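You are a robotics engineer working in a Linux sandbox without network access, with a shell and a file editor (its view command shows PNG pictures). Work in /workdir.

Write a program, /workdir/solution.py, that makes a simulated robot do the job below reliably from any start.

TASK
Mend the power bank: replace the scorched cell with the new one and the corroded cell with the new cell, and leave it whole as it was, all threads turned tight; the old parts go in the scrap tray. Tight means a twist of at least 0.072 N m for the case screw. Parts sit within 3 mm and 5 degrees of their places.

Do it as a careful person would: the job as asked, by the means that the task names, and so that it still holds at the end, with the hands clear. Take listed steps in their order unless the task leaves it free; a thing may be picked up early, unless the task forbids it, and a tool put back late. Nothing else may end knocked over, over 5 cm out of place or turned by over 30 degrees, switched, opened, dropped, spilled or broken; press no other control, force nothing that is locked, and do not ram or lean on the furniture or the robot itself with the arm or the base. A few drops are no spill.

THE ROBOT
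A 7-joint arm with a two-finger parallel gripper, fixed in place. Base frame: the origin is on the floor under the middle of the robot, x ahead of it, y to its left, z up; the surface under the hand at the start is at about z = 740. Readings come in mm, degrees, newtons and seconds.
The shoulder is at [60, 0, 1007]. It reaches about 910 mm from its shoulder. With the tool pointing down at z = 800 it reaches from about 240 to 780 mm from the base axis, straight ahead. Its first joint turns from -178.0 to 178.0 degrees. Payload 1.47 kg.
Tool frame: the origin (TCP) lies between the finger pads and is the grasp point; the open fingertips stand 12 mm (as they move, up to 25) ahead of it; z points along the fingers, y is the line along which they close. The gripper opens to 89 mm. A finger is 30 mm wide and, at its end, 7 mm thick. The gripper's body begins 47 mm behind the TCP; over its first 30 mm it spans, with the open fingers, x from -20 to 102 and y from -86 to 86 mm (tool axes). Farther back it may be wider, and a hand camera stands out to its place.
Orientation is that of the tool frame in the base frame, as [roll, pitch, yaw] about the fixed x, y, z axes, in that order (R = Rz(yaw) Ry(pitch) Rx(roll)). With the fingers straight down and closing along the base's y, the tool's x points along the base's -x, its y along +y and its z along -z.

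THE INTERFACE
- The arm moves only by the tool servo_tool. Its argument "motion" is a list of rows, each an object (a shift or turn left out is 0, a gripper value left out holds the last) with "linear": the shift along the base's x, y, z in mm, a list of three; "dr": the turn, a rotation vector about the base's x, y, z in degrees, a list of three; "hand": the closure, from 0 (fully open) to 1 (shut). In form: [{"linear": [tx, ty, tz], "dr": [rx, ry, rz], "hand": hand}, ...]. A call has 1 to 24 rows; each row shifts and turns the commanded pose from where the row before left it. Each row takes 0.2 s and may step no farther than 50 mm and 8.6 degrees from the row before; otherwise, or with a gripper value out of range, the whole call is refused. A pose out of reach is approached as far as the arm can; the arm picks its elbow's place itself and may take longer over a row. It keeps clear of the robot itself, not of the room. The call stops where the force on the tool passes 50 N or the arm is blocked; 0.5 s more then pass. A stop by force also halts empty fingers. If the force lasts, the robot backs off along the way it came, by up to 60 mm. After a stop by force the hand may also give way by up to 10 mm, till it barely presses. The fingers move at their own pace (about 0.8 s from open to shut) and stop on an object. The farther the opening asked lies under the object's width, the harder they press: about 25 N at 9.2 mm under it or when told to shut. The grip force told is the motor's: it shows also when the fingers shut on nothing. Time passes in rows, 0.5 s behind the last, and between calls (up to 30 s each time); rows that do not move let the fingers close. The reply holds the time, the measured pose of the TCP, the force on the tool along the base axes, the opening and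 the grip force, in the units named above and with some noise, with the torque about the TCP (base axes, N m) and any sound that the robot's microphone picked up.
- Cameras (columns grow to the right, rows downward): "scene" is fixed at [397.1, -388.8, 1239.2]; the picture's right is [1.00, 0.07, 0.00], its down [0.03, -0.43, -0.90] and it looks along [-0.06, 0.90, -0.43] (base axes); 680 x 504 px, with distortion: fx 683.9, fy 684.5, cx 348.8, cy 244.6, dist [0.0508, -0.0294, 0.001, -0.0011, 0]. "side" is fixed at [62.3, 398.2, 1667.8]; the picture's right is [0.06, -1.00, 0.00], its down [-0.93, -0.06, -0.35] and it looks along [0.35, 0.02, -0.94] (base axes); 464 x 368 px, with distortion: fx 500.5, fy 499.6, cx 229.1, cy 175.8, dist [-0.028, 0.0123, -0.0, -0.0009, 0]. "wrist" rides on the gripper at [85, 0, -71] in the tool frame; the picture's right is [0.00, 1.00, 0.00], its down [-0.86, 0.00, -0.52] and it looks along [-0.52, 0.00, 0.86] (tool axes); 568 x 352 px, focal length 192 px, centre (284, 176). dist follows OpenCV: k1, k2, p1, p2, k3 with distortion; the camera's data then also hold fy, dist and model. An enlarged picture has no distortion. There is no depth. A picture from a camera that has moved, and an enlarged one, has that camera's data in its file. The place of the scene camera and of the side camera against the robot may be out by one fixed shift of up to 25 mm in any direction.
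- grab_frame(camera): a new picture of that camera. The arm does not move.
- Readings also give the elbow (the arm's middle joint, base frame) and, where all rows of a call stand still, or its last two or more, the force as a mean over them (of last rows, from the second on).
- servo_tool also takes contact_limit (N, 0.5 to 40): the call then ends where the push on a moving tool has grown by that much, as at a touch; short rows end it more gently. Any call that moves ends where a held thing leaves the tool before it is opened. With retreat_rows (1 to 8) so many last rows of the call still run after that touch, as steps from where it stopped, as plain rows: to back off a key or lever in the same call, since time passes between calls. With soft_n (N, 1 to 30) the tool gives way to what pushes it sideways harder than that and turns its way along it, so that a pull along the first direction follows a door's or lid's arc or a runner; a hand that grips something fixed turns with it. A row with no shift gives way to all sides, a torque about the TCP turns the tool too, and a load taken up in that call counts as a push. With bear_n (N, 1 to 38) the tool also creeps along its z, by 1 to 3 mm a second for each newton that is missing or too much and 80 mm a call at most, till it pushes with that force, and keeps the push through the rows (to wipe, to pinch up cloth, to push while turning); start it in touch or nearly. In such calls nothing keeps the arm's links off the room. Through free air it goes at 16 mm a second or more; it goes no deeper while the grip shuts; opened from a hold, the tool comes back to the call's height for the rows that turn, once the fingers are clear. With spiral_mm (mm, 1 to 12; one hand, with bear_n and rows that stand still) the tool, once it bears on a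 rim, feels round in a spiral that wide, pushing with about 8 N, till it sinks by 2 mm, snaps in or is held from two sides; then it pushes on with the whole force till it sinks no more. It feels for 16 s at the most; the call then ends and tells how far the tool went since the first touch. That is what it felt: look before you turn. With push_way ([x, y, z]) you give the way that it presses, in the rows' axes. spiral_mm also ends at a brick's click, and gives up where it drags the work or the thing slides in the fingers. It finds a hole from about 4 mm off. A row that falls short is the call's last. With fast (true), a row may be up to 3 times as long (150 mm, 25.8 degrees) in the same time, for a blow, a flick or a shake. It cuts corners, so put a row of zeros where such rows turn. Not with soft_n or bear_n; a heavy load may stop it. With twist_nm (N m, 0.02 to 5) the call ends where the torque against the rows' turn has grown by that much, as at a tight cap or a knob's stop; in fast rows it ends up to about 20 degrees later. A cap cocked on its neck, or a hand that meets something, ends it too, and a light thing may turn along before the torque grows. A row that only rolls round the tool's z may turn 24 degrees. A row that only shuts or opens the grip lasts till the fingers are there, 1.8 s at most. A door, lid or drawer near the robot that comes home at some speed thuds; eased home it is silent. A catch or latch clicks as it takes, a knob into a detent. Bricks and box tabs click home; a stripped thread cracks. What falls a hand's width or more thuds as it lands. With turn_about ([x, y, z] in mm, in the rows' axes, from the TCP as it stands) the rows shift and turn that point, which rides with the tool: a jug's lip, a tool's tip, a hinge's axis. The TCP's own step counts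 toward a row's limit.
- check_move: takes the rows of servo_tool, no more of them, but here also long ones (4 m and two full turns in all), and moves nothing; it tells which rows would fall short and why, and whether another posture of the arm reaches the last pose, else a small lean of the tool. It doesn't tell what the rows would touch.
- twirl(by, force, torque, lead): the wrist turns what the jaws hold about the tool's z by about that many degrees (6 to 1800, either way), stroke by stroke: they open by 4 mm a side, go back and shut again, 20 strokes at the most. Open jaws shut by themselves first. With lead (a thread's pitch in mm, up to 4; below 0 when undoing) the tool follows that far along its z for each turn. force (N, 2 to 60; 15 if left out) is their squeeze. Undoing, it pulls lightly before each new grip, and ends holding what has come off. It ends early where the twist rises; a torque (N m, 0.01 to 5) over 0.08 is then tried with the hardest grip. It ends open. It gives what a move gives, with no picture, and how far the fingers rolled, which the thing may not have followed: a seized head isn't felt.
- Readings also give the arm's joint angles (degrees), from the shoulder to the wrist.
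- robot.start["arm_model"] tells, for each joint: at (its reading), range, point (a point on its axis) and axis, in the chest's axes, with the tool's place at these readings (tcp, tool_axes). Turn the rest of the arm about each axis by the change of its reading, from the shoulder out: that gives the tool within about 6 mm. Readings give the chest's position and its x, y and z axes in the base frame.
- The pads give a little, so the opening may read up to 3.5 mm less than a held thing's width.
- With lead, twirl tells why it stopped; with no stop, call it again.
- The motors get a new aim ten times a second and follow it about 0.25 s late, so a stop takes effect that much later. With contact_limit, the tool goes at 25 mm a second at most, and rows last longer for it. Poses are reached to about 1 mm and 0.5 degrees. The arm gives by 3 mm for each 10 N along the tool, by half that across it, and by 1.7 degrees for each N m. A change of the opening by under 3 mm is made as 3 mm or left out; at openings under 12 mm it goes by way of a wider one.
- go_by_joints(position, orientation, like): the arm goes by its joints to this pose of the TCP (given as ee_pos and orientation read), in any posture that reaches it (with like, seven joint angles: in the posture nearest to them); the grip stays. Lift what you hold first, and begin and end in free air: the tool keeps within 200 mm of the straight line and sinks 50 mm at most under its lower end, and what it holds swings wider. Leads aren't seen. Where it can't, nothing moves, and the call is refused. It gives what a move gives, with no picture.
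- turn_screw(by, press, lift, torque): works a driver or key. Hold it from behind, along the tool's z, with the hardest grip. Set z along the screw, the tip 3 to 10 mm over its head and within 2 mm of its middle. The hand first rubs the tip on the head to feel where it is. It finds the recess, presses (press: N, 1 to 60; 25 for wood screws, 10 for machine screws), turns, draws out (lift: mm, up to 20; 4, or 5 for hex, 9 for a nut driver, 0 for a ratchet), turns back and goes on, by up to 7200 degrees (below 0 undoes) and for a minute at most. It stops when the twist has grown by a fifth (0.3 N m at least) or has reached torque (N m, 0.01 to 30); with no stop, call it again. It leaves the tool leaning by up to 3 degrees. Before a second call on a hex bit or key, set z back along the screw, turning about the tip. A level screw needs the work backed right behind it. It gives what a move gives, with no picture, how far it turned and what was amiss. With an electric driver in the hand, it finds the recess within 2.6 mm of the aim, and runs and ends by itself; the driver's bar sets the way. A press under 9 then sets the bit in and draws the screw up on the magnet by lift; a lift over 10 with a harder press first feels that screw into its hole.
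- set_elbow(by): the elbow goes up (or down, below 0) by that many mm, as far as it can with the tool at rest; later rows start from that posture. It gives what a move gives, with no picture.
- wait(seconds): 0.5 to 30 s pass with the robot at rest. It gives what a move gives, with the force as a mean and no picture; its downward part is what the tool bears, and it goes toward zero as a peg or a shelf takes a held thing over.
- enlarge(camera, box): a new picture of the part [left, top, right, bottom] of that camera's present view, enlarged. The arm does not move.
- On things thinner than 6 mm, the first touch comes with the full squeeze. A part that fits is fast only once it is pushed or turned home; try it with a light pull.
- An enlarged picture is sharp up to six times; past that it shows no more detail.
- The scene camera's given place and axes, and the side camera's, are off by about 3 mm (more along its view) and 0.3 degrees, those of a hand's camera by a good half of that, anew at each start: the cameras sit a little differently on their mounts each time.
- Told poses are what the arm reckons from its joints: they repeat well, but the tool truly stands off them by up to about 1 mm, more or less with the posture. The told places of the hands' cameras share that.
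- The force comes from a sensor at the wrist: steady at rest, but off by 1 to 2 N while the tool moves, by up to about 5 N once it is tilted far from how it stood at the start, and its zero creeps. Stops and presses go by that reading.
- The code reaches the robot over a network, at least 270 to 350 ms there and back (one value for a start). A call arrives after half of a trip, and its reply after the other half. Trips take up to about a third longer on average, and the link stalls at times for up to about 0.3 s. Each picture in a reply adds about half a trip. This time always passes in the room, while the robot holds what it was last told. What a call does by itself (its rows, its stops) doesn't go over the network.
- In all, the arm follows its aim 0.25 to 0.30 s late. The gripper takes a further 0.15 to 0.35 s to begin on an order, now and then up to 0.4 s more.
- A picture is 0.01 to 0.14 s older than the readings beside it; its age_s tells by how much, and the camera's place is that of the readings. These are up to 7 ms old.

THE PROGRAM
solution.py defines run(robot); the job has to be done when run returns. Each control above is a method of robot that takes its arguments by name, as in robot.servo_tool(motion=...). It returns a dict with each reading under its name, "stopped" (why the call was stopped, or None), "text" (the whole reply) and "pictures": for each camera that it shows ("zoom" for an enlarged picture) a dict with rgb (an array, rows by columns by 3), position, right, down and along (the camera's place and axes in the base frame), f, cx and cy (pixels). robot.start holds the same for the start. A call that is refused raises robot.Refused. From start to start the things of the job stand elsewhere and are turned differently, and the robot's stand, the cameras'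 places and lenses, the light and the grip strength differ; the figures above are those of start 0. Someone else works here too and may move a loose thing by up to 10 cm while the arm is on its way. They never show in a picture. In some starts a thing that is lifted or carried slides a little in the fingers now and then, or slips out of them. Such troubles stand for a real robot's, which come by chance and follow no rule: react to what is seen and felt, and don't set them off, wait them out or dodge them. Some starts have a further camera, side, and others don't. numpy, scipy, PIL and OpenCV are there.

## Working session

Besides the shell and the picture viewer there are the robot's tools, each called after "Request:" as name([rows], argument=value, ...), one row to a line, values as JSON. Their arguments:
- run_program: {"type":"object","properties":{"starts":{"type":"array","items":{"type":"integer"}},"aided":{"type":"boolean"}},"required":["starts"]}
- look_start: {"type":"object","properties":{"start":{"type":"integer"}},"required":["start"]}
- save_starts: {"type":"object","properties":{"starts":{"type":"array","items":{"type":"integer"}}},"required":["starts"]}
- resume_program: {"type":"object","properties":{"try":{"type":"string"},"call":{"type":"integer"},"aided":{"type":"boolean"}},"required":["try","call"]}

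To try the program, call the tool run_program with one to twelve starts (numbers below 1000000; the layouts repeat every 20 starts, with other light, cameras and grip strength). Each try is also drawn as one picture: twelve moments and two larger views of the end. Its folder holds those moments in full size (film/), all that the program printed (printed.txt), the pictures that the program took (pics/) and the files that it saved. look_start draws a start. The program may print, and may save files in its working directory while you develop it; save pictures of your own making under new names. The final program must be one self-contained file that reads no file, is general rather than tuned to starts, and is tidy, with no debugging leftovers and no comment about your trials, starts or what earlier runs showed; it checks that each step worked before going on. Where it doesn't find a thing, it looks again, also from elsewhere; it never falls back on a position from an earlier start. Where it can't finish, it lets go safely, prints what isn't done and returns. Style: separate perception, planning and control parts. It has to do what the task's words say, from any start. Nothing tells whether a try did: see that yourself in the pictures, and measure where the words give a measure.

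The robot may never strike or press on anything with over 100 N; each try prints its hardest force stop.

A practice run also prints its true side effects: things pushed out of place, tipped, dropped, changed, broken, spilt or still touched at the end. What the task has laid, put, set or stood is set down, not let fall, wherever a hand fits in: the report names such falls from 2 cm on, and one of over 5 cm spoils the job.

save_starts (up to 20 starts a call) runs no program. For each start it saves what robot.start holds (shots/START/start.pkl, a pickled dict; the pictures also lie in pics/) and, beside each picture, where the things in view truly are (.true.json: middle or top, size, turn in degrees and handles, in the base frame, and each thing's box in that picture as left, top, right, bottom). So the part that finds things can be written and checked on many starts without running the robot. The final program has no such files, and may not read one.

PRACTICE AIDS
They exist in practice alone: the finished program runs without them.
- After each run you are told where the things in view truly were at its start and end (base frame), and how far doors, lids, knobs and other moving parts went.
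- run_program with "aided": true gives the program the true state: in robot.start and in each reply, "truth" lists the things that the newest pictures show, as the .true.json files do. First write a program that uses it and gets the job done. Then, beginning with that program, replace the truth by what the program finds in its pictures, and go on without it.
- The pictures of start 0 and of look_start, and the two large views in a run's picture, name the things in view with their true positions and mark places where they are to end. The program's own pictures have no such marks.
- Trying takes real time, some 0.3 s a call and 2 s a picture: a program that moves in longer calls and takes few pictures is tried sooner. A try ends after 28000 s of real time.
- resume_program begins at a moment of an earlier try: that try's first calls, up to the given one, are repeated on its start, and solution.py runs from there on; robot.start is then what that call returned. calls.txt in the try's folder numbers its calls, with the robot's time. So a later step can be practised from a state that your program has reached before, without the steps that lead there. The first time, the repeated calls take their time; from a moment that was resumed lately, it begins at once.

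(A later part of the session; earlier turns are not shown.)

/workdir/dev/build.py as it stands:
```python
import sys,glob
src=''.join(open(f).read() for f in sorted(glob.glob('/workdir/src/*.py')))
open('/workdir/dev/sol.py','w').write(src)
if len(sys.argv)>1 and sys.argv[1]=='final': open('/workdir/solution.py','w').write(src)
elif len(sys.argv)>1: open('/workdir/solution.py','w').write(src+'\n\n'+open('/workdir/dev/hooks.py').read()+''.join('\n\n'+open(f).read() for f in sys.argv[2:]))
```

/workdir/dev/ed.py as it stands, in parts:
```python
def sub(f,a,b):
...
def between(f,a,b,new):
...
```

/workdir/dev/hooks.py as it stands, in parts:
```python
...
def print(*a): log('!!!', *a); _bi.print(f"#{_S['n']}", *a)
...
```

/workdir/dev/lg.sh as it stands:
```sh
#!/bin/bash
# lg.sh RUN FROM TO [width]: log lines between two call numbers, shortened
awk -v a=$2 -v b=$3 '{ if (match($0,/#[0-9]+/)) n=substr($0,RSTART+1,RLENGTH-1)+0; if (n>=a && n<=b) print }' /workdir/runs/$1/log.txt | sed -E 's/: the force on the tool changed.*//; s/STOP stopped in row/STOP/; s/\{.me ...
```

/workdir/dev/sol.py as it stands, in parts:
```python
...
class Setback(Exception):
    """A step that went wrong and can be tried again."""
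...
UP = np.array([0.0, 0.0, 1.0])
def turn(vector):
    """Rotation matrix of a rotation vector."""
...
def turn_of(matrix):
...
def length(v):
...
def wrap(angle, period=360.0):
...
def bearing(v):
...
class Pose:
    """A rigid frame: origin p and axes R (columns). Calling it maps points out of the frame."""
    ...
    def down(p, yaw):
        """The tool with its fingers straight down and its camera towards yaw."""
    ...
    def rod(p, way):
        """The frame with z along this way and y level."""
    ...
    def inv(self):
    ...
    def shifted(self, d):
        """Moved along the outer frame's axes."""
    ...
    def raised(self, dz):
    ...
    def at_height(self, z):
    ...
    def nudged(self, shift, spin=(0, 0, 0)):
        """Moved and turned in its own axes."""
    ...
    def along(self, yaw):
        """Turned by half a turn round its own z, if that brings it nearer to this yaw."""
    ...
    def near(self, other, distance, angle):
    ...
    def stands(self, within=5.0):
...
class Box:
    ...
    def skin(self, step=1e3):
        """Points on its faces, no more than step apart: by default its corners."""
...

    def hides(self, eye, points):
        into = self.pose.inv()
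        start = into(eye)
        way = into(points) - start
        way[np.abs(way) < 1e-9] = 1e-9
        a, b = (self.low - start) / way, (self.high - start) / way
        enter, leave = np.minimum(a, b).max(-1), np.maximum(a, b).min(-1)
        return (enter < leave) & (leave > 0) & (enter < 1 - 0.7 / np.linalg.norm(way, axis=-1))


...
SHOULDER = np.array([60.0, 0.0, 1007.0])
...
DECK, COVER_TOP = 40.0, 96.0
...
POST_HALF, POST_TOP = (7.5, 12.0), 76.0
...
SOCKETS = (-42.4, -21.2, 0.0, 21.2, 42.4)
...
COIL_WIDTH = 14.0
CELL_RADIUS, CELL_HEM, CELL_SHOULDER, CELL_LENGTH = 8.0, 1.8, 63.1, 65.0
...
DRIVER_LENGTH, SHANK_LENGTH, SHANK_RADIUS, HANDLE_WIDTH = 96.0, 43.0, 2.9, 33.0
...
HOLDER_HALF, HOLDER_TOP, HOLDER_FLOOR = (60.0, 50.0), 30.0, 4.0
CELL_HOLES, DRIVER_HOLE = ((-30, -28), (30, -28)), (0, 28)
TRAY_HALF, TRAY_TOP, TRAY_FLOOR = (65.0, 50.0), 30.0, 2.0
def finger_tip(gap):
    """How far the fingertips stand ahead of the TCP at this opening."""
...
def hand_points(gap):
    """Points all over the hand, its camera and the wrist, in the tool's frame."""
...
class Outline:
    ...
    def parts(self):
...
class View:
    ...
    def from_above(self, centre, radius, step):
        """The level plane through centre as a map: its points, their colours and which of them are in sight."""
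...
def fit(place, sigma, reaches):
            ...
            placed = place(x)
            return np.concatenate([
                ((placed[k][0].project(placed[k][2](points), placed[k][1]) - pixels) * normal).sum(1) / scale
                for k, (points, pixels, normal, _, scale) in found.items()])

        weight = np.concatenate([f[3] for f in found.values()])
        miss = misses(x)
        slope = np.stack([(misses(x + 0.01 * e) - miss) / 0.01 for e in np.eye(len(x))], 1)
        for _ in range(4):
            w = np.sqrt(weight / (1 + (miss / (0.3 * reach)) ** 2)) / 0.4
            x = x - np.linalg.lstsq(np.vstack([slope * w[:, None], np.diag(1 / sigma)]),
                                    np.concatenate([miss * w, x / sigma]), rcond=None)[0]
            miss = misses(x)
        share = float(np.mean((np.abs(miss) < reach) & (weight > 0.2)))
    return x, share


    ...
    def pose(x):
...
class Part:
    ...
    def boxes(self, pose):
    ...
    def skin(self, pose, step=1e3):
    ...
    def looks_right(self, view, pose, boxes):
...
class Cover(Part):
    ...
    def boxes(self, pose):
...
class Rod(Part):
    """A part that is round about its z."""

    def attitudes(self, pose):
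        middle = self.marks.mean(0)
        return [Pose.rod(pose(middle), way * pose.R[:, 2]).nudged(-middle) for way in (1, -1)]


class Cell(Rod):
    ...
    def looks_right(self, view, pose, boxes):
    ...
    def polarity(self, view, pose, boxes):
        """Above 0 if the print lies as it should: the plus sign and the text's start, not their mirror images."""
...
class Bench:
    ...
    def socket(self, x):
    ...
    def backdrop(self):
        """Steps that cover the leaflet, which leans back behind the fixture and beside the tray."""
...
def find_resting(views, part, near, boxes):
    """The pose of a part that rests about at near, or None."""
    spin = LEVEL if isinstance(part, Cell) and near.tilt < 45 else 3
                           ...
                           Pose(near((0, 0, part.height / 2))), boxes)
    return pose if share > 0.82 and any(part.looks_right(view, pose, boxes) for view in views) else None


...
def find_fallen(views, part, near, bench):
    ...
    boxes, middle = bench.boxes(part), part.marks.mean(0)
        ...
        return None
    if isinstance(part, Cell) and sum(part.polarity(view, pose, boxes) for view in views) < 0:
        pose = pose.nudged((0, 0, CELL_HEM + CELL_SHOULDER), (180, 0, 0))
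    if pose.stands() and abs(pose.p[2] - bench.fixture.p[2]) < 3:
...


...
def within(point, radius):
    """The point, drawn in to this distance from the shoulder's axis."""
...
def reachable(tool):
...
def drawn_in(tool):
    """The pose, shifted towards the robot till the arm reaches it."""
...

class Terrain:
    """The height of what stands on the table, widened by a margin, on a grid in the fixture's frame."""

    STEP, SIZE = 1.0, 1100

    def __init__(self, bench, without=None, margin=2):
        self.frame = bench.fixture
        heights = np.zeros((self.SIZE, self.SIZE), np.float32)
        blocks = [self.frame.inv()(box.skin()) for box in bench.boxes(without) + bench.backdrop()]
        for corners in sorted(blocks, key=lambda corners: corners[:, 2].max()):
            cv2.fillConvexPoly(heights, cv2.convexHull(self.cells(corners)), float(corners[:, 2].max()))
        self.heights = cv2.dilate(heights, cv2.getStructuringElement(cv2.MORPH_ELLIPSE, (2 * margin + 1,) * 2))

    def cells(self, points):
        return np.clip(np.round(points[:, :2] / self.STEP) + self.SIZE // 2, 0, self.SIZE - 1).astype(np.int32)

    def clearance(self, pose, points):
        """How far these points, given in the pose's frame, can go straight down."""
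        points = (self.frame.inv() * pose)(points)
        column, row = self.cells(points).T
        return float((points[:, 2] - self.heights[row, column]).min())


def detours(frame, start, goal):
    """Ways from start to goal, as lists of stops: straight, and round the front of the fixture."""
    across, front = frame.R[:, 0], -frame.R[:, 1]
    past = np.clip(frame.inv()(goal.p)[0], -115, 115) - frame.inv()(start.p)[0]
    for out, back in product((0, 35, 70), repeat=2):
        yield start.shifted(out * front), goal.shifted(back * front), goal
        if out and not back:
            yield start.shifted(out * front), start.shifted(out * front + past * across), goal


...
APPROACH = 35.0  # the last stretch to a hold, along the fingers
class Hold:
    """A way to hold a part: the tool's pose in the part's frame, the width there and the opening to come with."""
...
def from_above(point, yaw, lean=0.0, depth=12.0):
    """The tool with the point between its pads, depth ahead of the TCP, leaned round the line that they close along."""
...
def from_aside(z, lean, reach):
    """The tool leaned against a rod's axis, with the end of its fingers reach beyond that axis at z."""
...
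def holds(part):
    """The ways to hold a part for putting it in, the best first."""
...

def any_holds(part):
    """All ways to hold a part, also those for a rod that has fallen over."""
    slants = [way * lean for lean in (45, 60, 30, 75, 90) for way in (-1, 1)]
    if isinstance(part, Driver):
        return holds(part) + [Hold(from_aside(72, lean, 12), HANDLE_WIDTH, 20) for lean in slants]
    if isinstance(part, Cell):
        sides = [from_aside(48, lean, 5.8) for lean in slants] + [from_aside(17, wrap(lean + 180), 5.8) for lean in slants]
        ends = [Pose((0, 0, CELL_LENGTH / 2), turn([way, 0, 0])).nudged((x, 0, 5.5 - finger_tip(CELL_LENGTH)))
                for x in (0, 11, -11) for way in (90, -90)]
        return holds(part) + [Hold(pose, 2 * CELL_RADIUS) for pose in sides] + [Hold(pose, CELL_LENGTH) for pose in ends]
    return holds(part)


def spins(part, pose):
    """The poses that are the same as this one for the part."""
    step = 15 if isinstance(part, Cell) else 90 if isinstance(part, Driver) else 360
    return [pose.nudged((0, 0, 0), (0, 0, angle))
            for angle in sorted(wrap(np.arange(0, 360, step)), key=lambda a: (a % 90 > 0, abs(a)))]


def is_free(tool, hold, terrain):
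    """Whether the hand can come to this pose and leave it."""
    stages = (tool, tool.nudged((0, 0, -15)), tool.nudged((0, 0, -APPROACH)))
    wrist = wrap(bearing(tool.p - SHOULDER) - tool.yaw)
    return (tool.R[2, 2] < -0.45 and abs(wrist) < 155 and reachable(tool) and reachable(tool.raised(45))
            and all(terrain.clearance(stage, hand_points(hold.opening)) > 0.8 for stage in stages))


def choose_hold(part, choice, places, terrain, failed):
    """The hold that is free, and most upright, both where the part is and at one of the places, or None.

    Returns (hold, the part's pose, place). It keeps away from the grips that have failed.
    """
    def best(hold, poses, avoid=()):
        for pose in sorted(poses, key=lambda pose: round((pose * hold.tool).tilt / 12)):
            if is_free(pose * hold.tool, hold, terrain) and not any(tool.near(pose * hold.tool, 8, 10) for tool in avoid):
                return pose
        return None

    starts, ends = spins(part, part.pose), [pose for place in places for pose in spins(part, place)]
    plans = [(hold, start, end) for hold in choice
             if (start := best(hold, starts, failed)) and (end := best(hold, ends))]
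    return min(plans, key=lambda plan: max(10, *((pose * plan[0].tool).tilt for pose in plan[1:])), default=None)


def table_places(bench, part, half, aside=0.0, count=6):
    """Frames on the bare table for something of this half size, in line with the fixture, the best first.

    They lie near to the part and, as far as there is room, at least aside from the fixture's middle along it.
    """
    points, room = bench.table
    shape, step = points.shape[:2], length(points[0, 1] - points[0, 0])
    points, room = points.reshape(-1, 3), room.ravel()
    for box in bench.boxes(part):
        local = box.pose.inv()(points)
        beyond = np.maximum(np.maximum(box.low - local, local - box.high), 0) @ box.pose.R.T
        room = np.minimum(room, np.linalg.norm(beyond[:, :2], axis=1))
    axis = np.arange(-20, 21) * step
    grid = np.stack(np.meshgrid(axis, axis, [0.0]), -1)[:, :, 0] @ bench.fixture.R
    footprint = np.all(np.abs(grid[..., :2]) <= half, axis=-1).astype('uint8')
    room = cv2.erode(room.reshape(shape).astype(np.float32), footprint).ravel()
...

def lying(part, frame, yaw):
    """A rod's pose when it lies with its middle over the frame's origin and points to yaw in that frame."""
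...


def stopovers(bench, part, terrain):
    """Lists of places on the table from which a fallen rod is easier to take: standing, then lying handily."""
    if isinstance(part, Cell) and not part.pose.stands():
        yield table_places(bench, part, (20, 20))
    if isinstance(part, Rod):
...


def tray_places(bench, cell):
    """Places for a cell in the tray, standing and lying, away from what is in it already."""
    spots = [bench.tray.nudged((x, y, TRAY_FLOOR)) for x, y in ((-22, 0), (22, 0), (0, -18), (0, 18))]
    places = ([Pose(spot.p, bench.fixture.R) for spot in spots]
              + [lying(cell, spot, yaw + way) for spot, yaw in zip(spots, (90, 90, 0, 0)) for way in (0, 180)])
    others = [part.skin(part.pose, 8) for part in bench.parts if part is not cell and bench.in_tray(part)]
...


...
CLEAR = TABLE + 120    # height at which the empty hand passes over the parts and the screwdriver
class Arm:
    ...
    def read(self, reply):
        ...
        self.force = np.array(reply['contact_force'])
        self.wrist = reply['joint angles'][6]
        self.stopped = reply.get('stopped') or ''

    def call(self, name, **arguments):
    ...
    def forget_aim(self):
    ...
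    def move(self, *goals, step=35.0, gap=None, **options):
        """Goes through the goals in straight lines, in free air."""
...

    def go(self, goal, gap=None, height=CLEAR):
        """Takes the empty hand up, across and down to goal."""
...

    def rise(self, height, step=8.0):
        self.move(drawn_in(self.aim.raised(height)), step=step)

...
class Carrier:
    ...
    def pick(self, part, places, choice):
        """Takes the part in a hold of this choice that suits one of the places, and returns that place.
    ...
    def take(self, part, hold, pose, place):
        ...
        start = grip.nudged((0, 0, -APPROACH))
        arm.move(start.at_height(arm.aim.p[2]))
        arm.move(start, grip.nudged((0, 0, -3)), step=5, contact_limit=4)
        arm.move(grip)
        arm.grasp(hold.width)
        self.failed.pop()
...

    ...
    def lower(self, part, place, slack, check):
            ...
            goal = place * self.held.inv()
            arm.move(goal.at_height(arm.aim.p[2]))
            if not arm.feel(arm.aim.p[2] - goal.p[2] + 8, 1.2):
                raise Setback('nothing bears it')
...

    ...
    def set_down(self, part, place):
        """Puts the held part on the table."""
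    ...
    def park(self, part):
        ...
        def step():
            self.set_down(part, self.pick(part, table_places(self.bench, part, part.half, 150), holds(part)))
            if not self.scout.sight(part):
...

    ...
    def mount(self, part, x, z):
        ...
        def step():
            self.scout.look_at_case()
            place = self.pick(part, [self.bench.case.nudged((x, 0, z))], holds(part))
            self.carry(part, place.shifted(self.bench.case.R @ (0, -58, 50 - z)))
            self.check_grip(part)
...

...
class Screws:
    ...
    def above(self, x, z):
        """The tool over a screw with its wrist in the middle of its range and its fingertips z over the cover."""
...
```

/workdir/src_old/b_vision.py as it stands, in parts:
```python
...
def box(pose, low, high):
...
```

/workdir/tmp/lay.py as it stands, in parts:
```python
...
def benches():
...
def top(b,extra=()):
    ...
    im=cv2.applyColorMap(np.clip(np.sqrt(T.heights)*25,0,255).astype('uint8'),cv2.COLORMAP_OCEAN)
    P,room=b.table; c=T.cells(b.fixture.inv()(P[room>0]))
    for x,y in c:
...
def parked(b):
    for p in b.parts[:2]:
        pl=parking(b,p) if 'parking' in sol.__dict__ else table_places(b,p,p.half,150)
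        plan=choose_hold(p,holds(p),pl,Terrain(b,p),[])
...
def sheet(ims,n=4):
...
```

View /workdir/tmp/a.png

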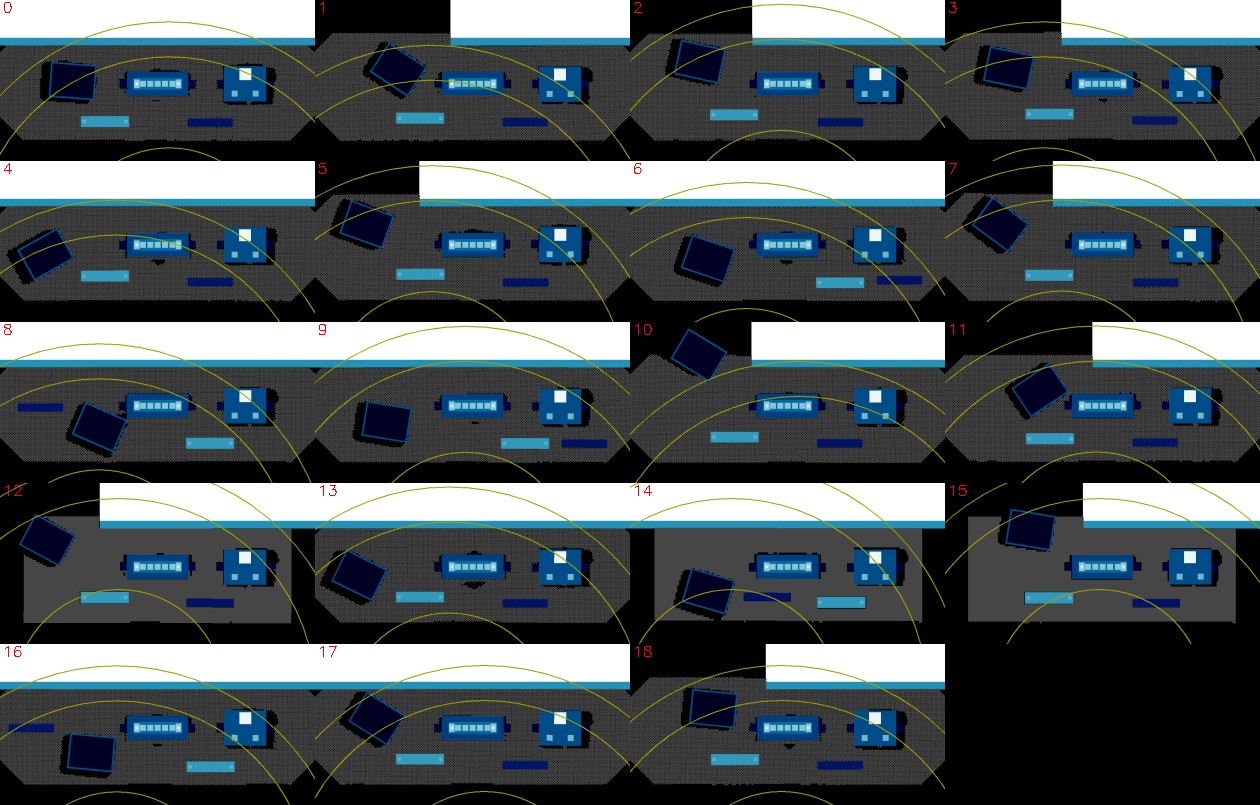

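```bash
cd /workdir && dev/lg.sh 038_start60 196 250 200 | grep -v "circle<" | cut -c1-200; cat dev/show.py | head -30
```

```text
#196 434s rise<take<pick [-21.28 -0.59 76.7] y180.0 t[-0.1 0.] F [-0.1 -0.1 -1.2] Tz -0.01 g 16.0 28.3 
#197 438s scrap<replace [-111.61 -35.76 101.8] y180.0 t[-0.1 0.] F [0. -0.1 -1.] Tz 0.0 g 16.0 28.1 
#198 439s scrap<replace [-156.6 -23.09 101.6] y180.0 t[-0.1 0.] F [0. -0.1 -0.5] Tz 0.0 g 22.8 0.0 
DROP scorched cell 14 26 [-126.44 -32.21 42.01] y-0.0 t[-0. 0.]
!!! The scorched cell: injected drop.
#199 440s open<let_go<scrap [-156.17 -23.09 103.1] y180.0 t[-0.1 0.] F [-0.1 -0.4 -0.5] Tz -0.01 g 28.1 0.0 
#200 443s rise<let_go<scrap [-156.03 -23.09 144.3] y180.0 t[-0.1 -0.1] F [-0.1 -0.1 -0.6] Tz 0.0 g 28.1 0.1 
 > spots [(0.95, [-133.0, -7.0, 9.0]), (0.29, [-135.0, -171.0, 37.0])]
 > spots [(0.99, [-132.0, -8.0, 7.0])]
 > fallen ('[-108.8 -26.96 8.31] y139.2 t[-49.9 40.1]', [280.0, 454.0, 749.0], [-0.76, 0.64, 0.01]) [0.87, 0.87]
#219 493s go<look_at_tray<scrap [-243.03 -62.29 239.8] y89.9 t[-0.1 -0.1] F [-0.1 -0.6 -0.6] Tz 0.0 g 88.4 0.1 
 #220 pic v037 glance_at_tray<look_at_tray<scrap f 192
 search find_tray<glance_at_tray<look_at_tray v037 [(0.85, '[-247.02 9.16 24.] y174.1 t[0. 0.]')]
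 fit find_tray<glance_at_tray<look_at_tray ['v037'] x [-1.57 -0.96 0.01 0. 0. 1.14] share 1.00
 > find_tray [-245.37 9.95 0.01] y-4.8 t[0. 0.]
 > choose_hold [('hold', array([19.4, 0. , 48.]), 90), '[-108.8 -26.96 8.31] y-40.8 t[-49.9 40.1]', '[-267.2 -22.87 10.] y-65.5 t[4.4 85.6]']
#221 499s go<take<pick [-144.82 3.44 62.4] y-40.0 t[0.3 -0.3] F [0. -0.7 -0.3] Tz 0.0 g 28.1 0.0 
#222 500s take<pick<scrap [-144.96 3.58 62.7] y-40.0 t[0.4 -0.3] F [-0.2 -0.5 -0.5] Tz 0.0 g 28.1 0.1 
#223 503s take<pick<scrap [-145.6 3.93 31.] y-40.0 t[0.4 -0.3] F [-0.1 -0.7 -0.4] Tz 0.01 g 28.1 0.0 
#224 504s take<pick<scrap [-145.24 4.01 27.9] y-40.0 t[0.3 -0.3] F [-0.3 -0.4 -0.6] Tz 0.0 g 28.1 0.1 
#225 506s open<shut<grasp [-145.24 4.01 28.] y-40.0 t[0.4 -0.3] F [0.2 -0.6 -0.7] Tz 0.0 g 0.0 21.7 
!!! The scorched cell: the fingers shut to 0 mm, not to 16.
#226 508s open<let_go<scrap [-145.24 4.01 28.] y-40.0 t[0.4 -0.3] F [-0.2 -0.8 -0.5] Tz 0.0 g 28.1 0.1 
#227 512s rise<let_go<scrap [-145.39 3.58 145.3] y-40.0 t[0.4 -0.3] F [-0.1 -0.6 -0.8] Tz -0.01 g 28.1 0.0 
 > spots [(0.96, [-115.0, -50.0, 10.0]), (0.25, [-123.0, -160.0, 59.0])]
 > spots [(0.96, [-116.0, -47.0, 9.0])]
 > fallen ('[-131.49 -21.43 8.42] y117.3 t[-30.2 59.8]', [262.0, 411.0, 748.0], [0.5, -0.86, -0.01]) [0.94, 0.94]
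#247 568s go<look_at_tray<scrap [-242.89 -61.87 239.8] y90.0 t[0.2 0.1] F [0.1 -0.6 -0.8] Tz 0.0 g 88.7 0.0 
 #248 pic v046 glance_at_tray<look_at_tray<scrap f 192
 search find_tray<glance_at_tray<look_at_tray v046 [(0.84, '[-247.02 9.16 24.] y174.1 t[0. 0.]')]
 fit find_tray<glance_at_tray<look_at_tray ['v046'] x [-1.71 -1. 0.01 0. 0. 1.14] share 1.00
 > find_tray [-245.22 9.97 0.01] y-4.8 t[0. 0.]
 > choose_hold None
 > choose_hold None
 > choose_hold None
!!! The scorched cell: there is no way to grip it.
#249 570s open<let_go<scrap [-242.89 -61.87 239.8] y90.0 t[0.2 0.1] F [0. -0.7 -0.7] Tz 0.0 g 88.7 0.1 
#250 571s rise<let_go<scrap [-242.82 -62.08 250.] y90.0 t[0.2 -0.] F [0.1 -0.6 -0.7] Tz -0.01 g 88.7 0.1 
import sys; sys.path.insert(0,'/workdir/dev')
from util import *; from mont import mont
# usage: show.py RUN COLS n n n ...   (fit overlay if there is one)
r=f'/workdir/runs/{sys.argv[1]}/'; ims=[]
for a in sys.argv[3:]:
    if ':' in a: rr,a=a.split(':'); r=f'/workdir/runs/{rr}/'
    raw=a.endswith('r'); lo,_,hi=a.rstrip('r').partition('-')
    for n in range(int(lo),int(hi or lo)+1):
        j=sorted(glob.glob(r+f'v{n:03d}_*.jpg'),key=os.path.getmtime)
        im=cv2.imread(j[-1]) if j and not raw else draw(ldv(r+f'v{n:03d}.pkl'),[])
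        cv2.putText(im,f'{r.split("/")[-2]} {n}',(4,14),0,.5,(0,255,255),1); ims.append(im)
mont(ims,'/workdir/tmp/a.png',int(sys.argv[2]))
```

```bash
cd /workdir && python3 dev/show.py 038_start60 4 29-36 && python3 -c "
import cv2;a=cv2.imread('/workdir/tmp/a.png');print(a.shape);cv2.imwrite('/workdir/tmp/a.png',cv2.resize(a,None,fx=1400/a.shape[1],fy=1400/a.shape[1],interpolation=cv2.INTER_AREA))"
```

```text
(704, 2272, 3)
```

View /workdir/tmp/a.png

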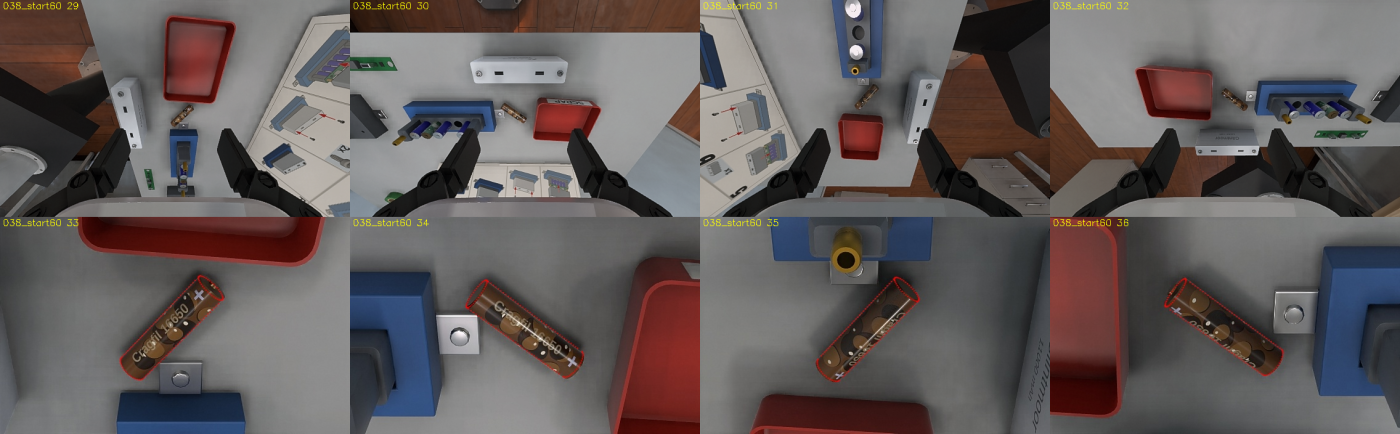

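```bash
cd /workdir && cp -r src src_038 && cat > tmp/mc.py <<'E'
import sys; sys.path.insert(0,'/workdir/tmp')
from lay import *
import time
kind=sys.argv[1]; N=int(sys.argv[2]); rng=np.random.default_rng(1); bad=[]; tot=0; t0=time.time(); how={}
for k,b in benches().items():
    parked(b)
    p={'cell':b.parts[3],'board':b.parts[1],'driver':b.parts[9]}[kind]
    if kind=='driver':
        b.parts[0].pose=b.case.raised(DECK); b.parts[1].pose=b.case.raised(POST_TOP)
    T0=Terrain(b,p,0); T=Terrain(b,p); pts=p.skin(Pose(),3); n=0
    tu=b.fixture.inv()(b.tray.p)[0]
    while n<N:
        lo,hi={'cell':(tu+30,220),'board':(-200,200),'driver':(-90,220)}[kind]
        f=b.fixture.nudged((rng.uniform(lo,hi),rng.uniform(-110,50),0)); yaw=rng.uniform(0,360)
        if kind=='board': pose=f.nudged((0,0,0),(0,0,rng.normal(0,12)))
        elif kind=='driver': pose=(f*Pose.rod((0,0,7),turn([0,0,yaw])@(1,0,0.14)))
        else: pose=lying(p,f,yaw)
        free=lambda q: T0.heights[tuple(T0.cells(b.fixture.inv()(q(pts))).T[::-1])].max()==0
        if not free(pose): continue
        if kind=='cell' and rng.random()<0.5:
            w=np.cross(UP,pose.R[:,2])*rng.choice((-1,1)); q=pose
            for s in range(80):
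                if not free(q.shifted(w)): pose=q; break
                q=q.shifted(w)
        n+=1; tot+=1; p.pose=pose
        places={'cell':lambda:tray_places(b,p),'board':lambda:[b.case.raised(POST_TOP)],'driver':lambda:[b.holder.nudged((*DRIVER_HOLE, HOLDER_FLOOR), (0, 0, 100))]}[kind]()
        plan=choose_hold(p,any_holds(p),places,T,[]); w='direct'
        if not plan: plan=next(filter(None,(choose_hold(p,any_holds(p),s,T,[]) for s in stopovers(b,p,T))),None); w='stop'
        if not plan:
            w='none'
            if len(bad)<24: bad.append(top(b,[(p.skin(pose),(0,0,255))]))
        else: w+=f' room{plan[0].opening-plan[0].width:.0f} w{plan[0].width:.0f}'
        how[w]=how.get(w,0)+1
    if kind=='cell': p.pose=b.socket(SOCKETS[1])
print(kind,tot,how,'%.1fs each'%((time.time()-t0)/tot))
if bad: sheet(bad)
E
(python3 tmp/mc.py board 6; python3 tmp/mc.py driver 6) & python3 tmp/mc.py cell 10; wait
```

```text
board 114 {'direct room12 w14': 69, 'none': 45} 0.0s each
driver 114 {'none': 22, 'direct room20 w33': 89, 'stop room20 w33': 3} 0.0s each
cell 190 {'none': 35, 'direct room12 w16': 100, 'direct room12 w65': 55} 0.1s each
```

```bash
cd /workdir && grep -n "pic v.* circle<hunt" runs/038_start62/log.txt | head -4 && python3 dev/show.py 038_start62 2 19r 20r
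```

```text
188:  #159 pic v019 circle<hunt<park f 519
191:  #162 pic v020 circle<hunt<park f 766
193:  #164 pic v021 circle<hunt<park f 522
195:  #166 pic v022 circle<hunt<park f 770
```

View /workdir/tmp/a.png

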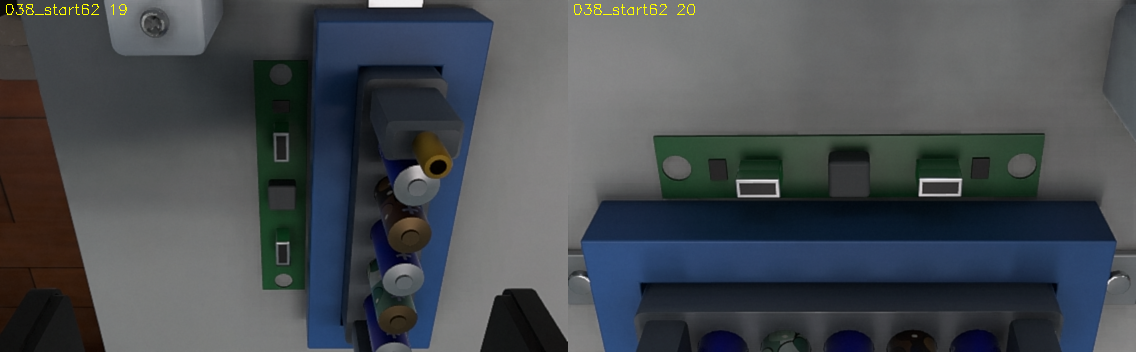

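```bash
cd /workdir && grep -il "left the tool\|slipped out" runs/*/log.txt runs/*/printed.txt | sed 's/\/[a-z.]*$//' | sort -u | while read d; do echo "$d: $(grep -h -i -m2 "left the tool\|slipped out" $d/log.txt $d/printed.txt 2>/dev/null | cut -c1-150 | head -2 | tr '\n' '|')"; done; grep -h "> held" runs/02[5-9]*/log.txt runs/03*/log.txt | grep -o "moved [0-9.]*" | awk '$2>2{print $2}' | tr '\n' ' '
```

```text
runs/014_start14: roll t 38.9 22 p [ 59.    0.5 864.1] [179.7, -0.1, 48.4] F [-0.2  0.3  0.9] T [-0.02, -0.02, 0.02] gap 0.0 21.7 stopped in row 5: the held thing left |
runs/014_start17: roll t 35.9 19 p [ 58.4   0.8 863.6] [179.8, -0.1, 53.2] F [ 0.4 -0.3  1.2] T [0.02, 0.0, 0.01] gap 0.0 19.4 stopped in row 3: the held thing left the|
runs/018_start0: #171 364s move<go [ 52.73  -7.97 194.9 ] y152.8 t[-0.  -0.1] F [ 0.1 -0.2  0.3] T [0.021, 0.021, 0.0] g 0.0 19.9 q7 -64 STOP stopped in row 13: the he|
runs/018_start1: #116 257s move<pick [  1.15   0.11 136.2 ] y180.0 t[-0.1 -0.1] F [0.5 0.2 0.7] T [-0.007, 0.064, -0.01] g 0.0 17.0 q7 -101 STOP stopped in row 5: the |#128 286s open<shut<pick [  0.73   2.52 120.3 ] y180.0 t[-0.2 -0.5] F [ 0.4 -0.4  0.3] T [0.064, 0.064, 0.0] g 0.0 22.6 q7 -98 STOP stopped in row 1: |
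runs/018_start14: #208 448s move<go [279.62 -27.9  192.4 ] y89.8 t[-0.1 -0.2] F [ 0.4 -0.2 -0.3] T [0.01, 0.09, 0.01] g 0.0 23.1 q7 -56 STOP stopped in row 3: the held |
runs/018_start3: #240 524s move<go [-11.33  -5.72 150.2 ] y180.0 t[0. 0.] F [-0.2  0.1  0. ] T [-0.0, -0.042, -0.01] g 0.0 18.9 q7 -107 STOP stopped in row 10: the hel|
runs/019_start3: #63 715s roll [-57.99   0.2  124.3 ] y153.5 t[ 0.1 -0.3] F [-0.5 -0.5  0.8] T [0.049, -0.064, -0.01] g 0.0 17.1 q7 -77 STOP stopped in row 4: the held|#74 739s roll [-57.85   0.34 124.4 ] y-102.0 t[ 0.1 -0.4] F [-0.1 -0.4  0.7] T [0.064, -0.036, -0.01] g 0.0 17.5 q7 -133 STOP stopped in row 4: the he|
runs/021_start4: #315 681s roll<twiddle<by_hand [-58.9    0.24 124.2 ] y131.5 t[-0.1 -0.3] F [-0.3 -0.   0.3] T [0.05, -0.021, 0.0] g 0.0 22.1 q7 -45 STOP stopped in r|#367 800s roll<twiddle<by_hand [ 60.46   0.08 124.2 ] y120.7 t[-0.1 -0.3] F [-0.5  0.2  1. ] T [0.0, -0.057, 0.0] g 0.0 21.8 q7 -47 STOP stopped in ro|
runs/022_start30: #166 366s carry<scrap<replace [-184.87   54.54  112.2 ] y135.6 t[10.1 -9.7] F [ 0.1 -0.2 -0.3] T [0.071, 0.014, -0.01] g 0.0 22.2 q7 -28 STOP stopped |!!! The scorched cell: it slipped out of the fingers.|
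runs/022_start32: #205 437s carry<scrap<replace [ 16.88 -33.42 117.  ] y-180.0 t[ 0.  -0.1] F [-0.1  0.6  0.5] T [-0.08, -0.03, 0.0] g 0.0 18.2 q7 -106 STOP stopped in |!!! The corroded cell: it slipped out of the fingers.|
runs/028_start50: #172 376s carry<scrap<replace [-187.2    54.59  111.2 ] y135.1 t[ 9.7 -9.6] F [-0.6  0.4  0. ] T [-0.05, -0.078, 0.0] g 0.0 22.4 q7 -15 STOP stopped i|!!! The scorched cell: it slipped out of the fingers.|
runs/028_start54: #190 401s carry<mount<replace [ -9.05 -57.47 111.8 ] y-180.0 t[-0.2 -0. ] F [0.4 0.1 0.1] T [-0.01, 0.08, 0.0] g 0.0 23.1 q7 -113 STOP stopped in row |!!! The new cell: it slipped out of the fingers.|
5.1 11.7 5.0 4.4 9.3 5.8 5.6 3.6 4.0 
```

```bash
cd /workdir && cat dev/ed.py && cat > tmp/e1.py <<'E'
import sys; sys.path.insert(0,'/workdir/dev')
from ed import *
# --- finders
sub('c','''    """A part that is round about its z."""

    def attitudes(self, pose):
        middle = self.marks.mean(0)
        return [Pose.rod(pose(middle), way * pose.R[:, 2]).nudged(-middle) for way in (1, -1)]
''','''    """A part that is round about its z."""

    def attitudes(self, pose):
        middle = self.marks.mean(0)
        return [Pose.rod(pose(middle), way * pose.R[:, 2]).nudged(shift * UP - middle)
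                for way, shift in ((1, 0), (-1, 0), (1, 6), (1, -6))]
''')
sub('c','''    return pose if share > 0.82 and any(part.looks_right(view, pose, boxes) for view in views) else None''',
'''    fits = share > (0.82 if len(views) == 1 else 0.74)
    return pose if fits and any(part.looks_right(view, pose, boxes) for view in views) else None''')
sub('c','''    if isinstance(part, Cell) and sum(part.polarity(view, pose, boxes) for view in views) < 0:
''','''    if not isinstance(part, Rod):
        pose = pose.along(part.pose.yaw)
    if isinstance(part, Cell) and sum(part.polarity(view, pose, boxes) for view in views) < 0:
''')
# --- planning
between('d','class Terrain:','def detours','''class Terrain:
    """The height of what stands on the table, widened by a margin, on a grid of 1 mm in the fixture's frame."""

    SIZE = 1100

    def __init__(self, bench, without=None, margin=2):
        self.frame = bench.fixture
        heights = np.zeros((self.SIZE, self.SIZE), np.float32)
        blocks = [self.frame.inv()(box.skin()) for box in bench.boxes(without) + bench.backdrop()]
        for corners in sorted(blocks, key=lambda corners: corners[:, 2].max()):
            cv2.fillConvexPoly(heights, cv2.convexHull(self.squares(corners)), float(corners[:, 2].max()))
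        self.heights = cv2.dilate(heights, cv2.getStructuringElement(cv2.MORPH_ELLIPSE, (2 * margin + 1,) * 2))
        self.cell_axes = np.vstack([part.pose(np.outer(np.linspace(0, CELL_SHOULDER, 32), UP))
                                    for part in bench.parts if isinstance(part, Cell) and part is not without])

    def squares(self, points):
        return np.clip(np.round(points[:, :2]) + self.SIZE // 2, 0, self.SIZE - 1).astype(np.int32)

    def clearance(self, pose, points):
        """How far these points, given in the pose's frame, can go straight down."""
        points = (self.frame.inv() * pose)(points)
        column, row = self.squares(points).T
        return float((points[:, 2] - self.heights[row, column]).min())

    def pinches(self, tool, width):
        """Whether the pads, shut to this width, would also catch one of the other cells."""
        x, y, z = np.abs(tool.nudged((0, 0, 7)).inv()(self.cell_axes)).T
        return bool(np.any((x < 18.8) & (np.abs(y - width / 2) < CELL_RADIUS + 1) & (z < 18)))


''')
between('d','def any_holds','def spins','''def any_holds(part):
    """All ways to hold a part, also those for one that has fallen over or lies close to something."""
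    slants = [way * lean for lean in (45, 60, 30, 75, 90) for way in (-1, 1)]
    if isinstance(part, Board):
        return holds(part) + [Hold(from_above((0, y, 16.3), yaw), COIL_WIDTH, 8) for y in (0, 7, -7) for yaw in (90, -90)]
    if isinstance(part, Driver):
        return holds(part) + [Hold(from_aside(z, lean, 12), HANDLE_WIDTH, room)
                              for z, room in ((72, 20), (72, 8), (86, 8), (56, 8)) for lean in slants]
    if isinstance(part, Cell):
        sides = [Hold(from_aside(CELL_LENGTH / 2 + way * z, wrap(lean + 90 - 90 * way), 5.8), 2 * CELL_RADIUS, room)
                 for z, room in ((15.5, 12), (15.5, 6), (0, 6), (30, 6)) for way in (1, -1) for lean in slants]
        ends = [Hold(Pose((0, 0, CELL_LENGTH / 2), turn([way, 0, 0])).nudged((x, 0, 5.5 - finger_tip(CELL_LENGTH))),
                     CELL_LENGTH, room) for room in (12, 6) for x in (0, 12, -12) for way in (90, -90)]
        return holds(part) + sides + ends
    return holds(part)


''')
between('d','def is_free','def lying','''def is_free(tool, hold, terrain):
    """Whether the hand can come to this pose, grip there and leave."""
    wrist = wrap(bearing(tool.p - SHOULDER) - tool.yaw)
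    return (tool.R[2, 2] < -0.45 and abs(wrist) < 155 and reachable(tool) and reachable(tool.raised(45))
            and all(terrain.clearance(tool.nudged((0, 0, -back)), hand_points(hold.opening)) > 0.8
                    for back in (0, 15, APPROACH))
            and not terrain.pinches(tool, hold.width))


def free_pose(part, hold, places, terrain, failed=()):
    """The part's pose, at one of the places, that this hold gets at most uprightly, or None.

    It keeps away from the grips that have failed.
    """
    poses = [pose for place in places for pose in spins(part, place)]
    for pose in sorted(poses, key=lambda pose: round((pose * hold.tool).tilt / 12)):
        if is_free(pose * hold.tool, hold, terrain) and not any(tool.near(pose * hold.tool, 8, 10) for tool in failed):
            return pose
    return None


def choose_hold(part, choice, places, terrain, failed):
    """The hold that is free both where the part is and at one of the places: (hold, the part's pose, place) or None."""
    def awkwardness(plan):
        hold, *poses = plan
        return max(10, *((pose * hold.tool).tilt for pose in poses)) + 20 * (hold.opening < hold.width + 10)

    plans = [(hold, start, end) for hold in choice
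             if (start := free_pose(part, hold, [part.pose], terrain, failed))
             and (end := free_pose(part, hold, places, terrain))]
    return min(plans, key=awkwardness, default=None)


def table_places(bench, part, half, aside=0.0, count=6):
    """Frames on the bare table for something of this half size, in line with the fixture, the best first.

    They lie away from the other things and, as far as there is room, at least aside from the fixture's middle.
    """
    grid, bare = bench.table
    points, step = grid.reshape(-1, 3), length(grid[0, 1] - grid[0, 0])
    apart = np.min([box.distance(points) for box in bench.boxes(part)], axis=0).reshape(bare.shape)
    axis = np.arange(-20, 21) * step
    square = np.stack(np.meshgrid(axis, axis, [0.0]), -1)[:, :, 0] @ bench.fixture.R
    footprint = np.all(np.abs(square[..., :2]) <= half, axis=-1).astype('uint8')
    bare, apart = (cv2.erode(room.astype(np.float32), footprint).ravel() for room in (bare, apart))
    flat = bench.fixture.inv()(points)
    out, way = (np.linalg.norm((points - point)[:, :2], axis=1) for point in (SHOULDER, part.middle))
    merit = (np.minimum(bare, 28) + 0.5 * np.minimum(apart, 60) - 0.03 * way - 0.1 * np.maximum(out - 540, 0)
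             - 0.1 * np.maximum(aside - np.abs(flat[:, 0]), 0) - 30 * (flat[:, 1] > 0))
    merit[(np.minimum(bare, apart) < 15) | (out < 240) | (out > 660)] = -np.inf
    places = []
    while len(places) < count and np.isfinite(merit.max()):
        places.append(bench.fixture.nudged(flat[merit.argmax()]))
        merit[np.linalg.norm(points - places[-1].p, axis=1) < 40] = -np.inf
    return places


''')
sub('d','''    if isinstance(part, Cell) and not part.pose.stands():
        yield''','''    if isinstance(part, Cell):
        yield''')
sub('d','''from which a fallen rod is easier to take''','''from which a rod is easier to take''')
sub('d','''    spots = [bench.tray.nudged((x, y, TRAY_FLOOR)) for x, y in ((-22, 0), (22, 0), (0, -18), (0, 18))]
''','''    spots = [bench.tray.nudged((x, y, TRAY_FLOOR))
             for x, y in ((-22, 0), (22, 0), (0, -18), (0, 18), *product((0, -38, 38), (-24, 24)))]
''')
sub('a','''    def hides(self''','''    def distance(self, points):
        """How far the points are from it, seen from above."""
        local = self.pose.inv()(points)
        return np.linalg.norm(((local - np.clip(local, self.low, self.high)) @ self.pose.R.T)[:, :2], axis=1)

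    def hides(self''')
# --- control
sub('e','''        self.wrist = reply['joint angles'][6]
''','''        self.joints = reply['joint angles']
        self.wrist = self.joints[6]
''')
between('e','    def go(self','    def rise','''    def reach(self, *goals, **options):
        """Goes through the goals and checks that the tool has got to the last."""
        self.move(*goals, **options)
        if not self.tool.near(goals[-1], 3, 3):
            raise Setback('the arm does not reach there')

    def straighten(self):
        """Where the arm has wound itself up, takes it high over the bench and back to its plain posture."""
        heading = bearing(self.tool.p - SHOULDER)
        if max(abs(wrap(self.joints[0] - heading)), abs(self.joints[4])) > 60:
            home = SHOULDER + turn([0, 0, heading]) @ (400, 0, 95)
            self.move(drawn_in(Pose(within(self.aim.p, 480), self.aim.R).at_height(home[2])))
            with suppress(self.robot.Refused):
                self.call('go_by_joints', position=home.tolist(), orientation=[180, 0, heading],
                          like=[heading, -10, 0, 100, 0, 80, 0])
            self.forget_aim()

    def go(self, goal, gap=None, height=CLEAR):
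        """Takes the empty hand up, across and down to goal."""
        start, hand = self.aim, hand_points(0)
        if length((goal.p - start.p)[:2]) < 8 and length(turn_of(goal.R @ start.R.T)) < 5:
            return self.move(drawn_in(goal), gap=gap)
        below = max(pose.p[2] - pose(hand)[:, 2].min() for pose in (start, goal))
        top = max(height + below, min(goal.p[2], start.p[2]))
        if start.p[2] < top - 1:
            self.move(drawn_in(start.at_height(top)))
        self.straighten()
        self.move(drawn_in(goal.at_height(max(top, goal.p[2]))), drawn_in(goal), gap=gap)

''')
sub('f','''        arm.move(start.at_height(arm.aim.p[2]))
        arm.move(start, grip.nudged((0, 0, -3)), step=5, contact_limit=4)
        arm.move(grip)
''','''        arm.move(drawn_in(start.at_height(arm.aim.p[2])))
        arm.reach(start, grip.nudged((0, 0, -3)), step=5, contact_limit=4)
        arm.reach(grip)
''')
sub('f','''            arm.move(goal.at_height(arm.aim.p[2]))
            if not arm.feel''','''            arm.reach(goal.at_height(arm.aim.p[2]))
            if not arm.feel''')
sub('f','''        for _ in range(4):
            terrain = Terrain(self.bench, part)''','''        for _ in range(5):
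            terrain = Terrain(self.bench, part)''')
sub('f','table_places(self.bench, part, part.half, 150), holds(part))','table_places(self.bench, part, part.half, 300), any_holds(part))')
sub('f','''[self.bench.case.nudged((x, 0, z))], holds(part))''','''[self.bench.case.nudged((x, 0, z))],
                              holds(part) if isinstance(part, Cell) else any_holds(part))''')
E
python3 tmp/e1.py && python3 dev/build.py && sed -i 's/T\.cells(/T.squares(/g; s/T0\.cells(/T0.squares(/g; s/p.half,150/p.half,300/' tmp/lay.py tmp/mc.py tmp/nook.py && (python3 tmp/mc.py board 6; python3 tmp/mc.py driver 6) & sleep 4; cd /workdir; python3 tmp/mc.py cell 10; wait; python3 tmp/lay.py
```

```text
def sub(f,a,b):
    f='/workdir/src/'+[n for n in ('a_geometry.py','b_vision.py','c_finders.py','d_planning.py','e_control.py','f_skills.py','g_job.py') if n[0]==f][0]
    s=open(f).read(); assert s.count(a)==1,(f,a,s.count(a)); open(f,'w').write(s.replace(a,b))
def between(f,a,b,new):
    import glob; p=glob.glob(f'/workdir/src/{f}_*.py')[0]; s=open(p).read(); i=s.index(a); j=s.index(b,i) if b else len(s)
    open(p,'w').write(s[:i]+new+s[j:])
board 114 {'direct room12 w14': 86, 'direct room8 w14': 15, 'none': 13} 0.0s each
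driver 114 {'stop room8 w33': 2, 'direct room20 w33': 89, 'none': 16, 'direct room8 w33': 4, 'stop room20 w33': 3} 0.1s each
cell 190 {'direct room12 w16': 143, 'none': 9, 'direct room12 w65': 30, 'direct room6 w16': 7, 'stop room6 w16': 1} 0.5s each
```

View /workdir/tmp/a.png

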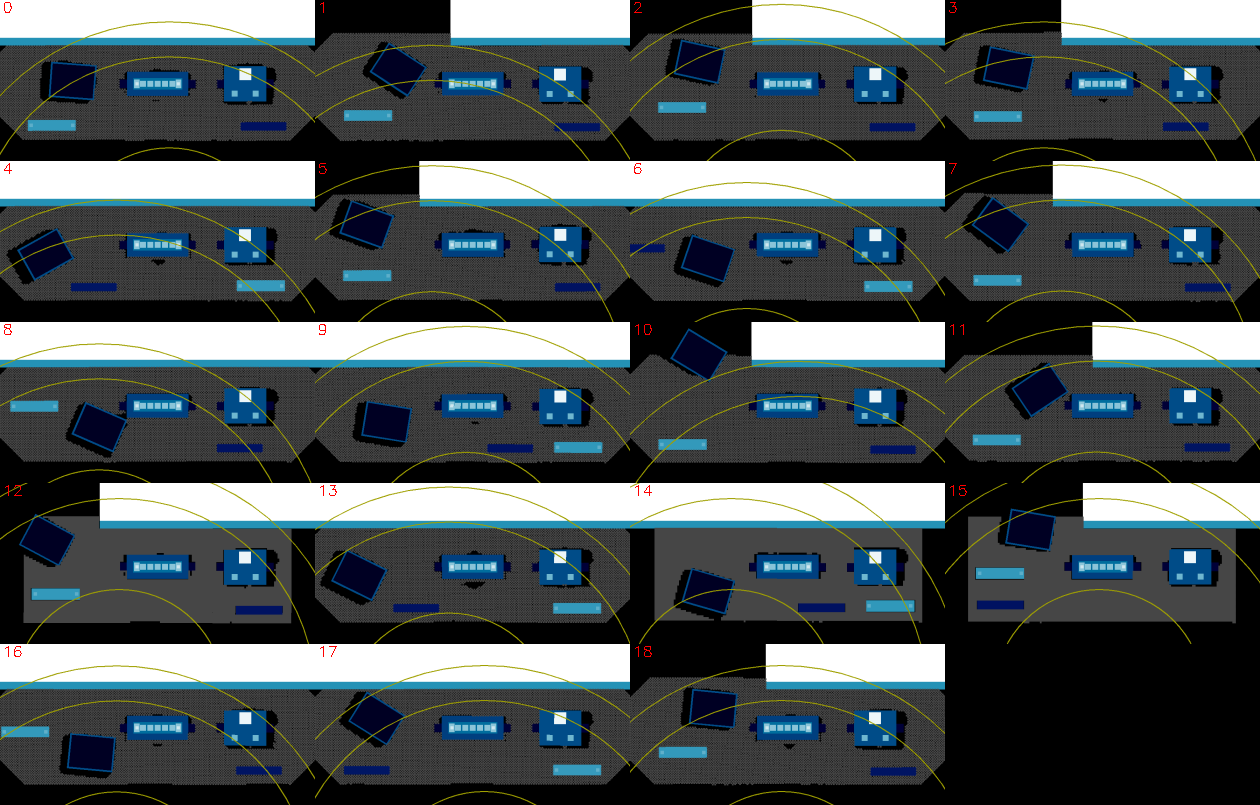

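```bash
cd /workdir && python3 - <<'E'
import sys; sys.path.insert(0,'/workdir/dev')
from ed import *
sub('d','- 0.1 * np.maximum(out - 540, 0)','- 0.25 * np.maximum(out - 540, 0)')
sub('f','''            self.set_down(part, self.pick(part, table_places(self.bench, part, part.half, 300), any_holds(part)))
''','''            places = table_places(self.bench, part, part.half, 270 if isinstance(part, Cover) else 170)
            self.set_down(part, self.pick(part, places, any_holds(part)))
''')
E
python3 dev/build.py; sed -i 's/p.half,300/p.half,270 if p.name=="cover" else 170/' tmp/lay.py
sed -i 's/if len(bad)<24: bad.append(top(b,\[(p.skin(pose),(0,0,255))\]))/if len(bad)<24: bad.append(cv2.resize(top(b,[(x.skin(),(0,0,255)) for x in p.boxes(pose)])[35:145,80:280],None,fx=1.3,fy=1.3))/; s/if bad: sheet(bad)/if bad: sheet(bad,5); os.rename("\/workdir\/tmp\/a.png",f"\/workdir\/tmp\/mc_{kind}.png")/' tmp/mc.py
(python3 tmp/mc.py board 6; python3 tmp/mc.py driver 6) & python3 tmp/mc.py cell 10; wait; python3 -c "
import cv2,numpy as np
cv2.imwrite('/workdir/tmp/a.png',np.vstack([cv2.imread(f'/workdir/tmp/mc_{k}.png')[:429] for k in ('driver','board','cell')]))"
```

```text
board 114 {'direct room12 w14': 83, 'direct room8 w14': 17, 'none': 14} 0.0s each
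driver 114 {'stop room8 w33': 2, 'direct room20 w33': 89, 'none': 16, 'direct room8 w33': 4, 'stop room20 w33': 3} 0.1s each
cell 190 {'direct room6 w16': 5, 'direct room12 w16': 121, 'none': 17, 'direct room12 w65': 46, 'direct room6 w65': 1} 0.5s each
```

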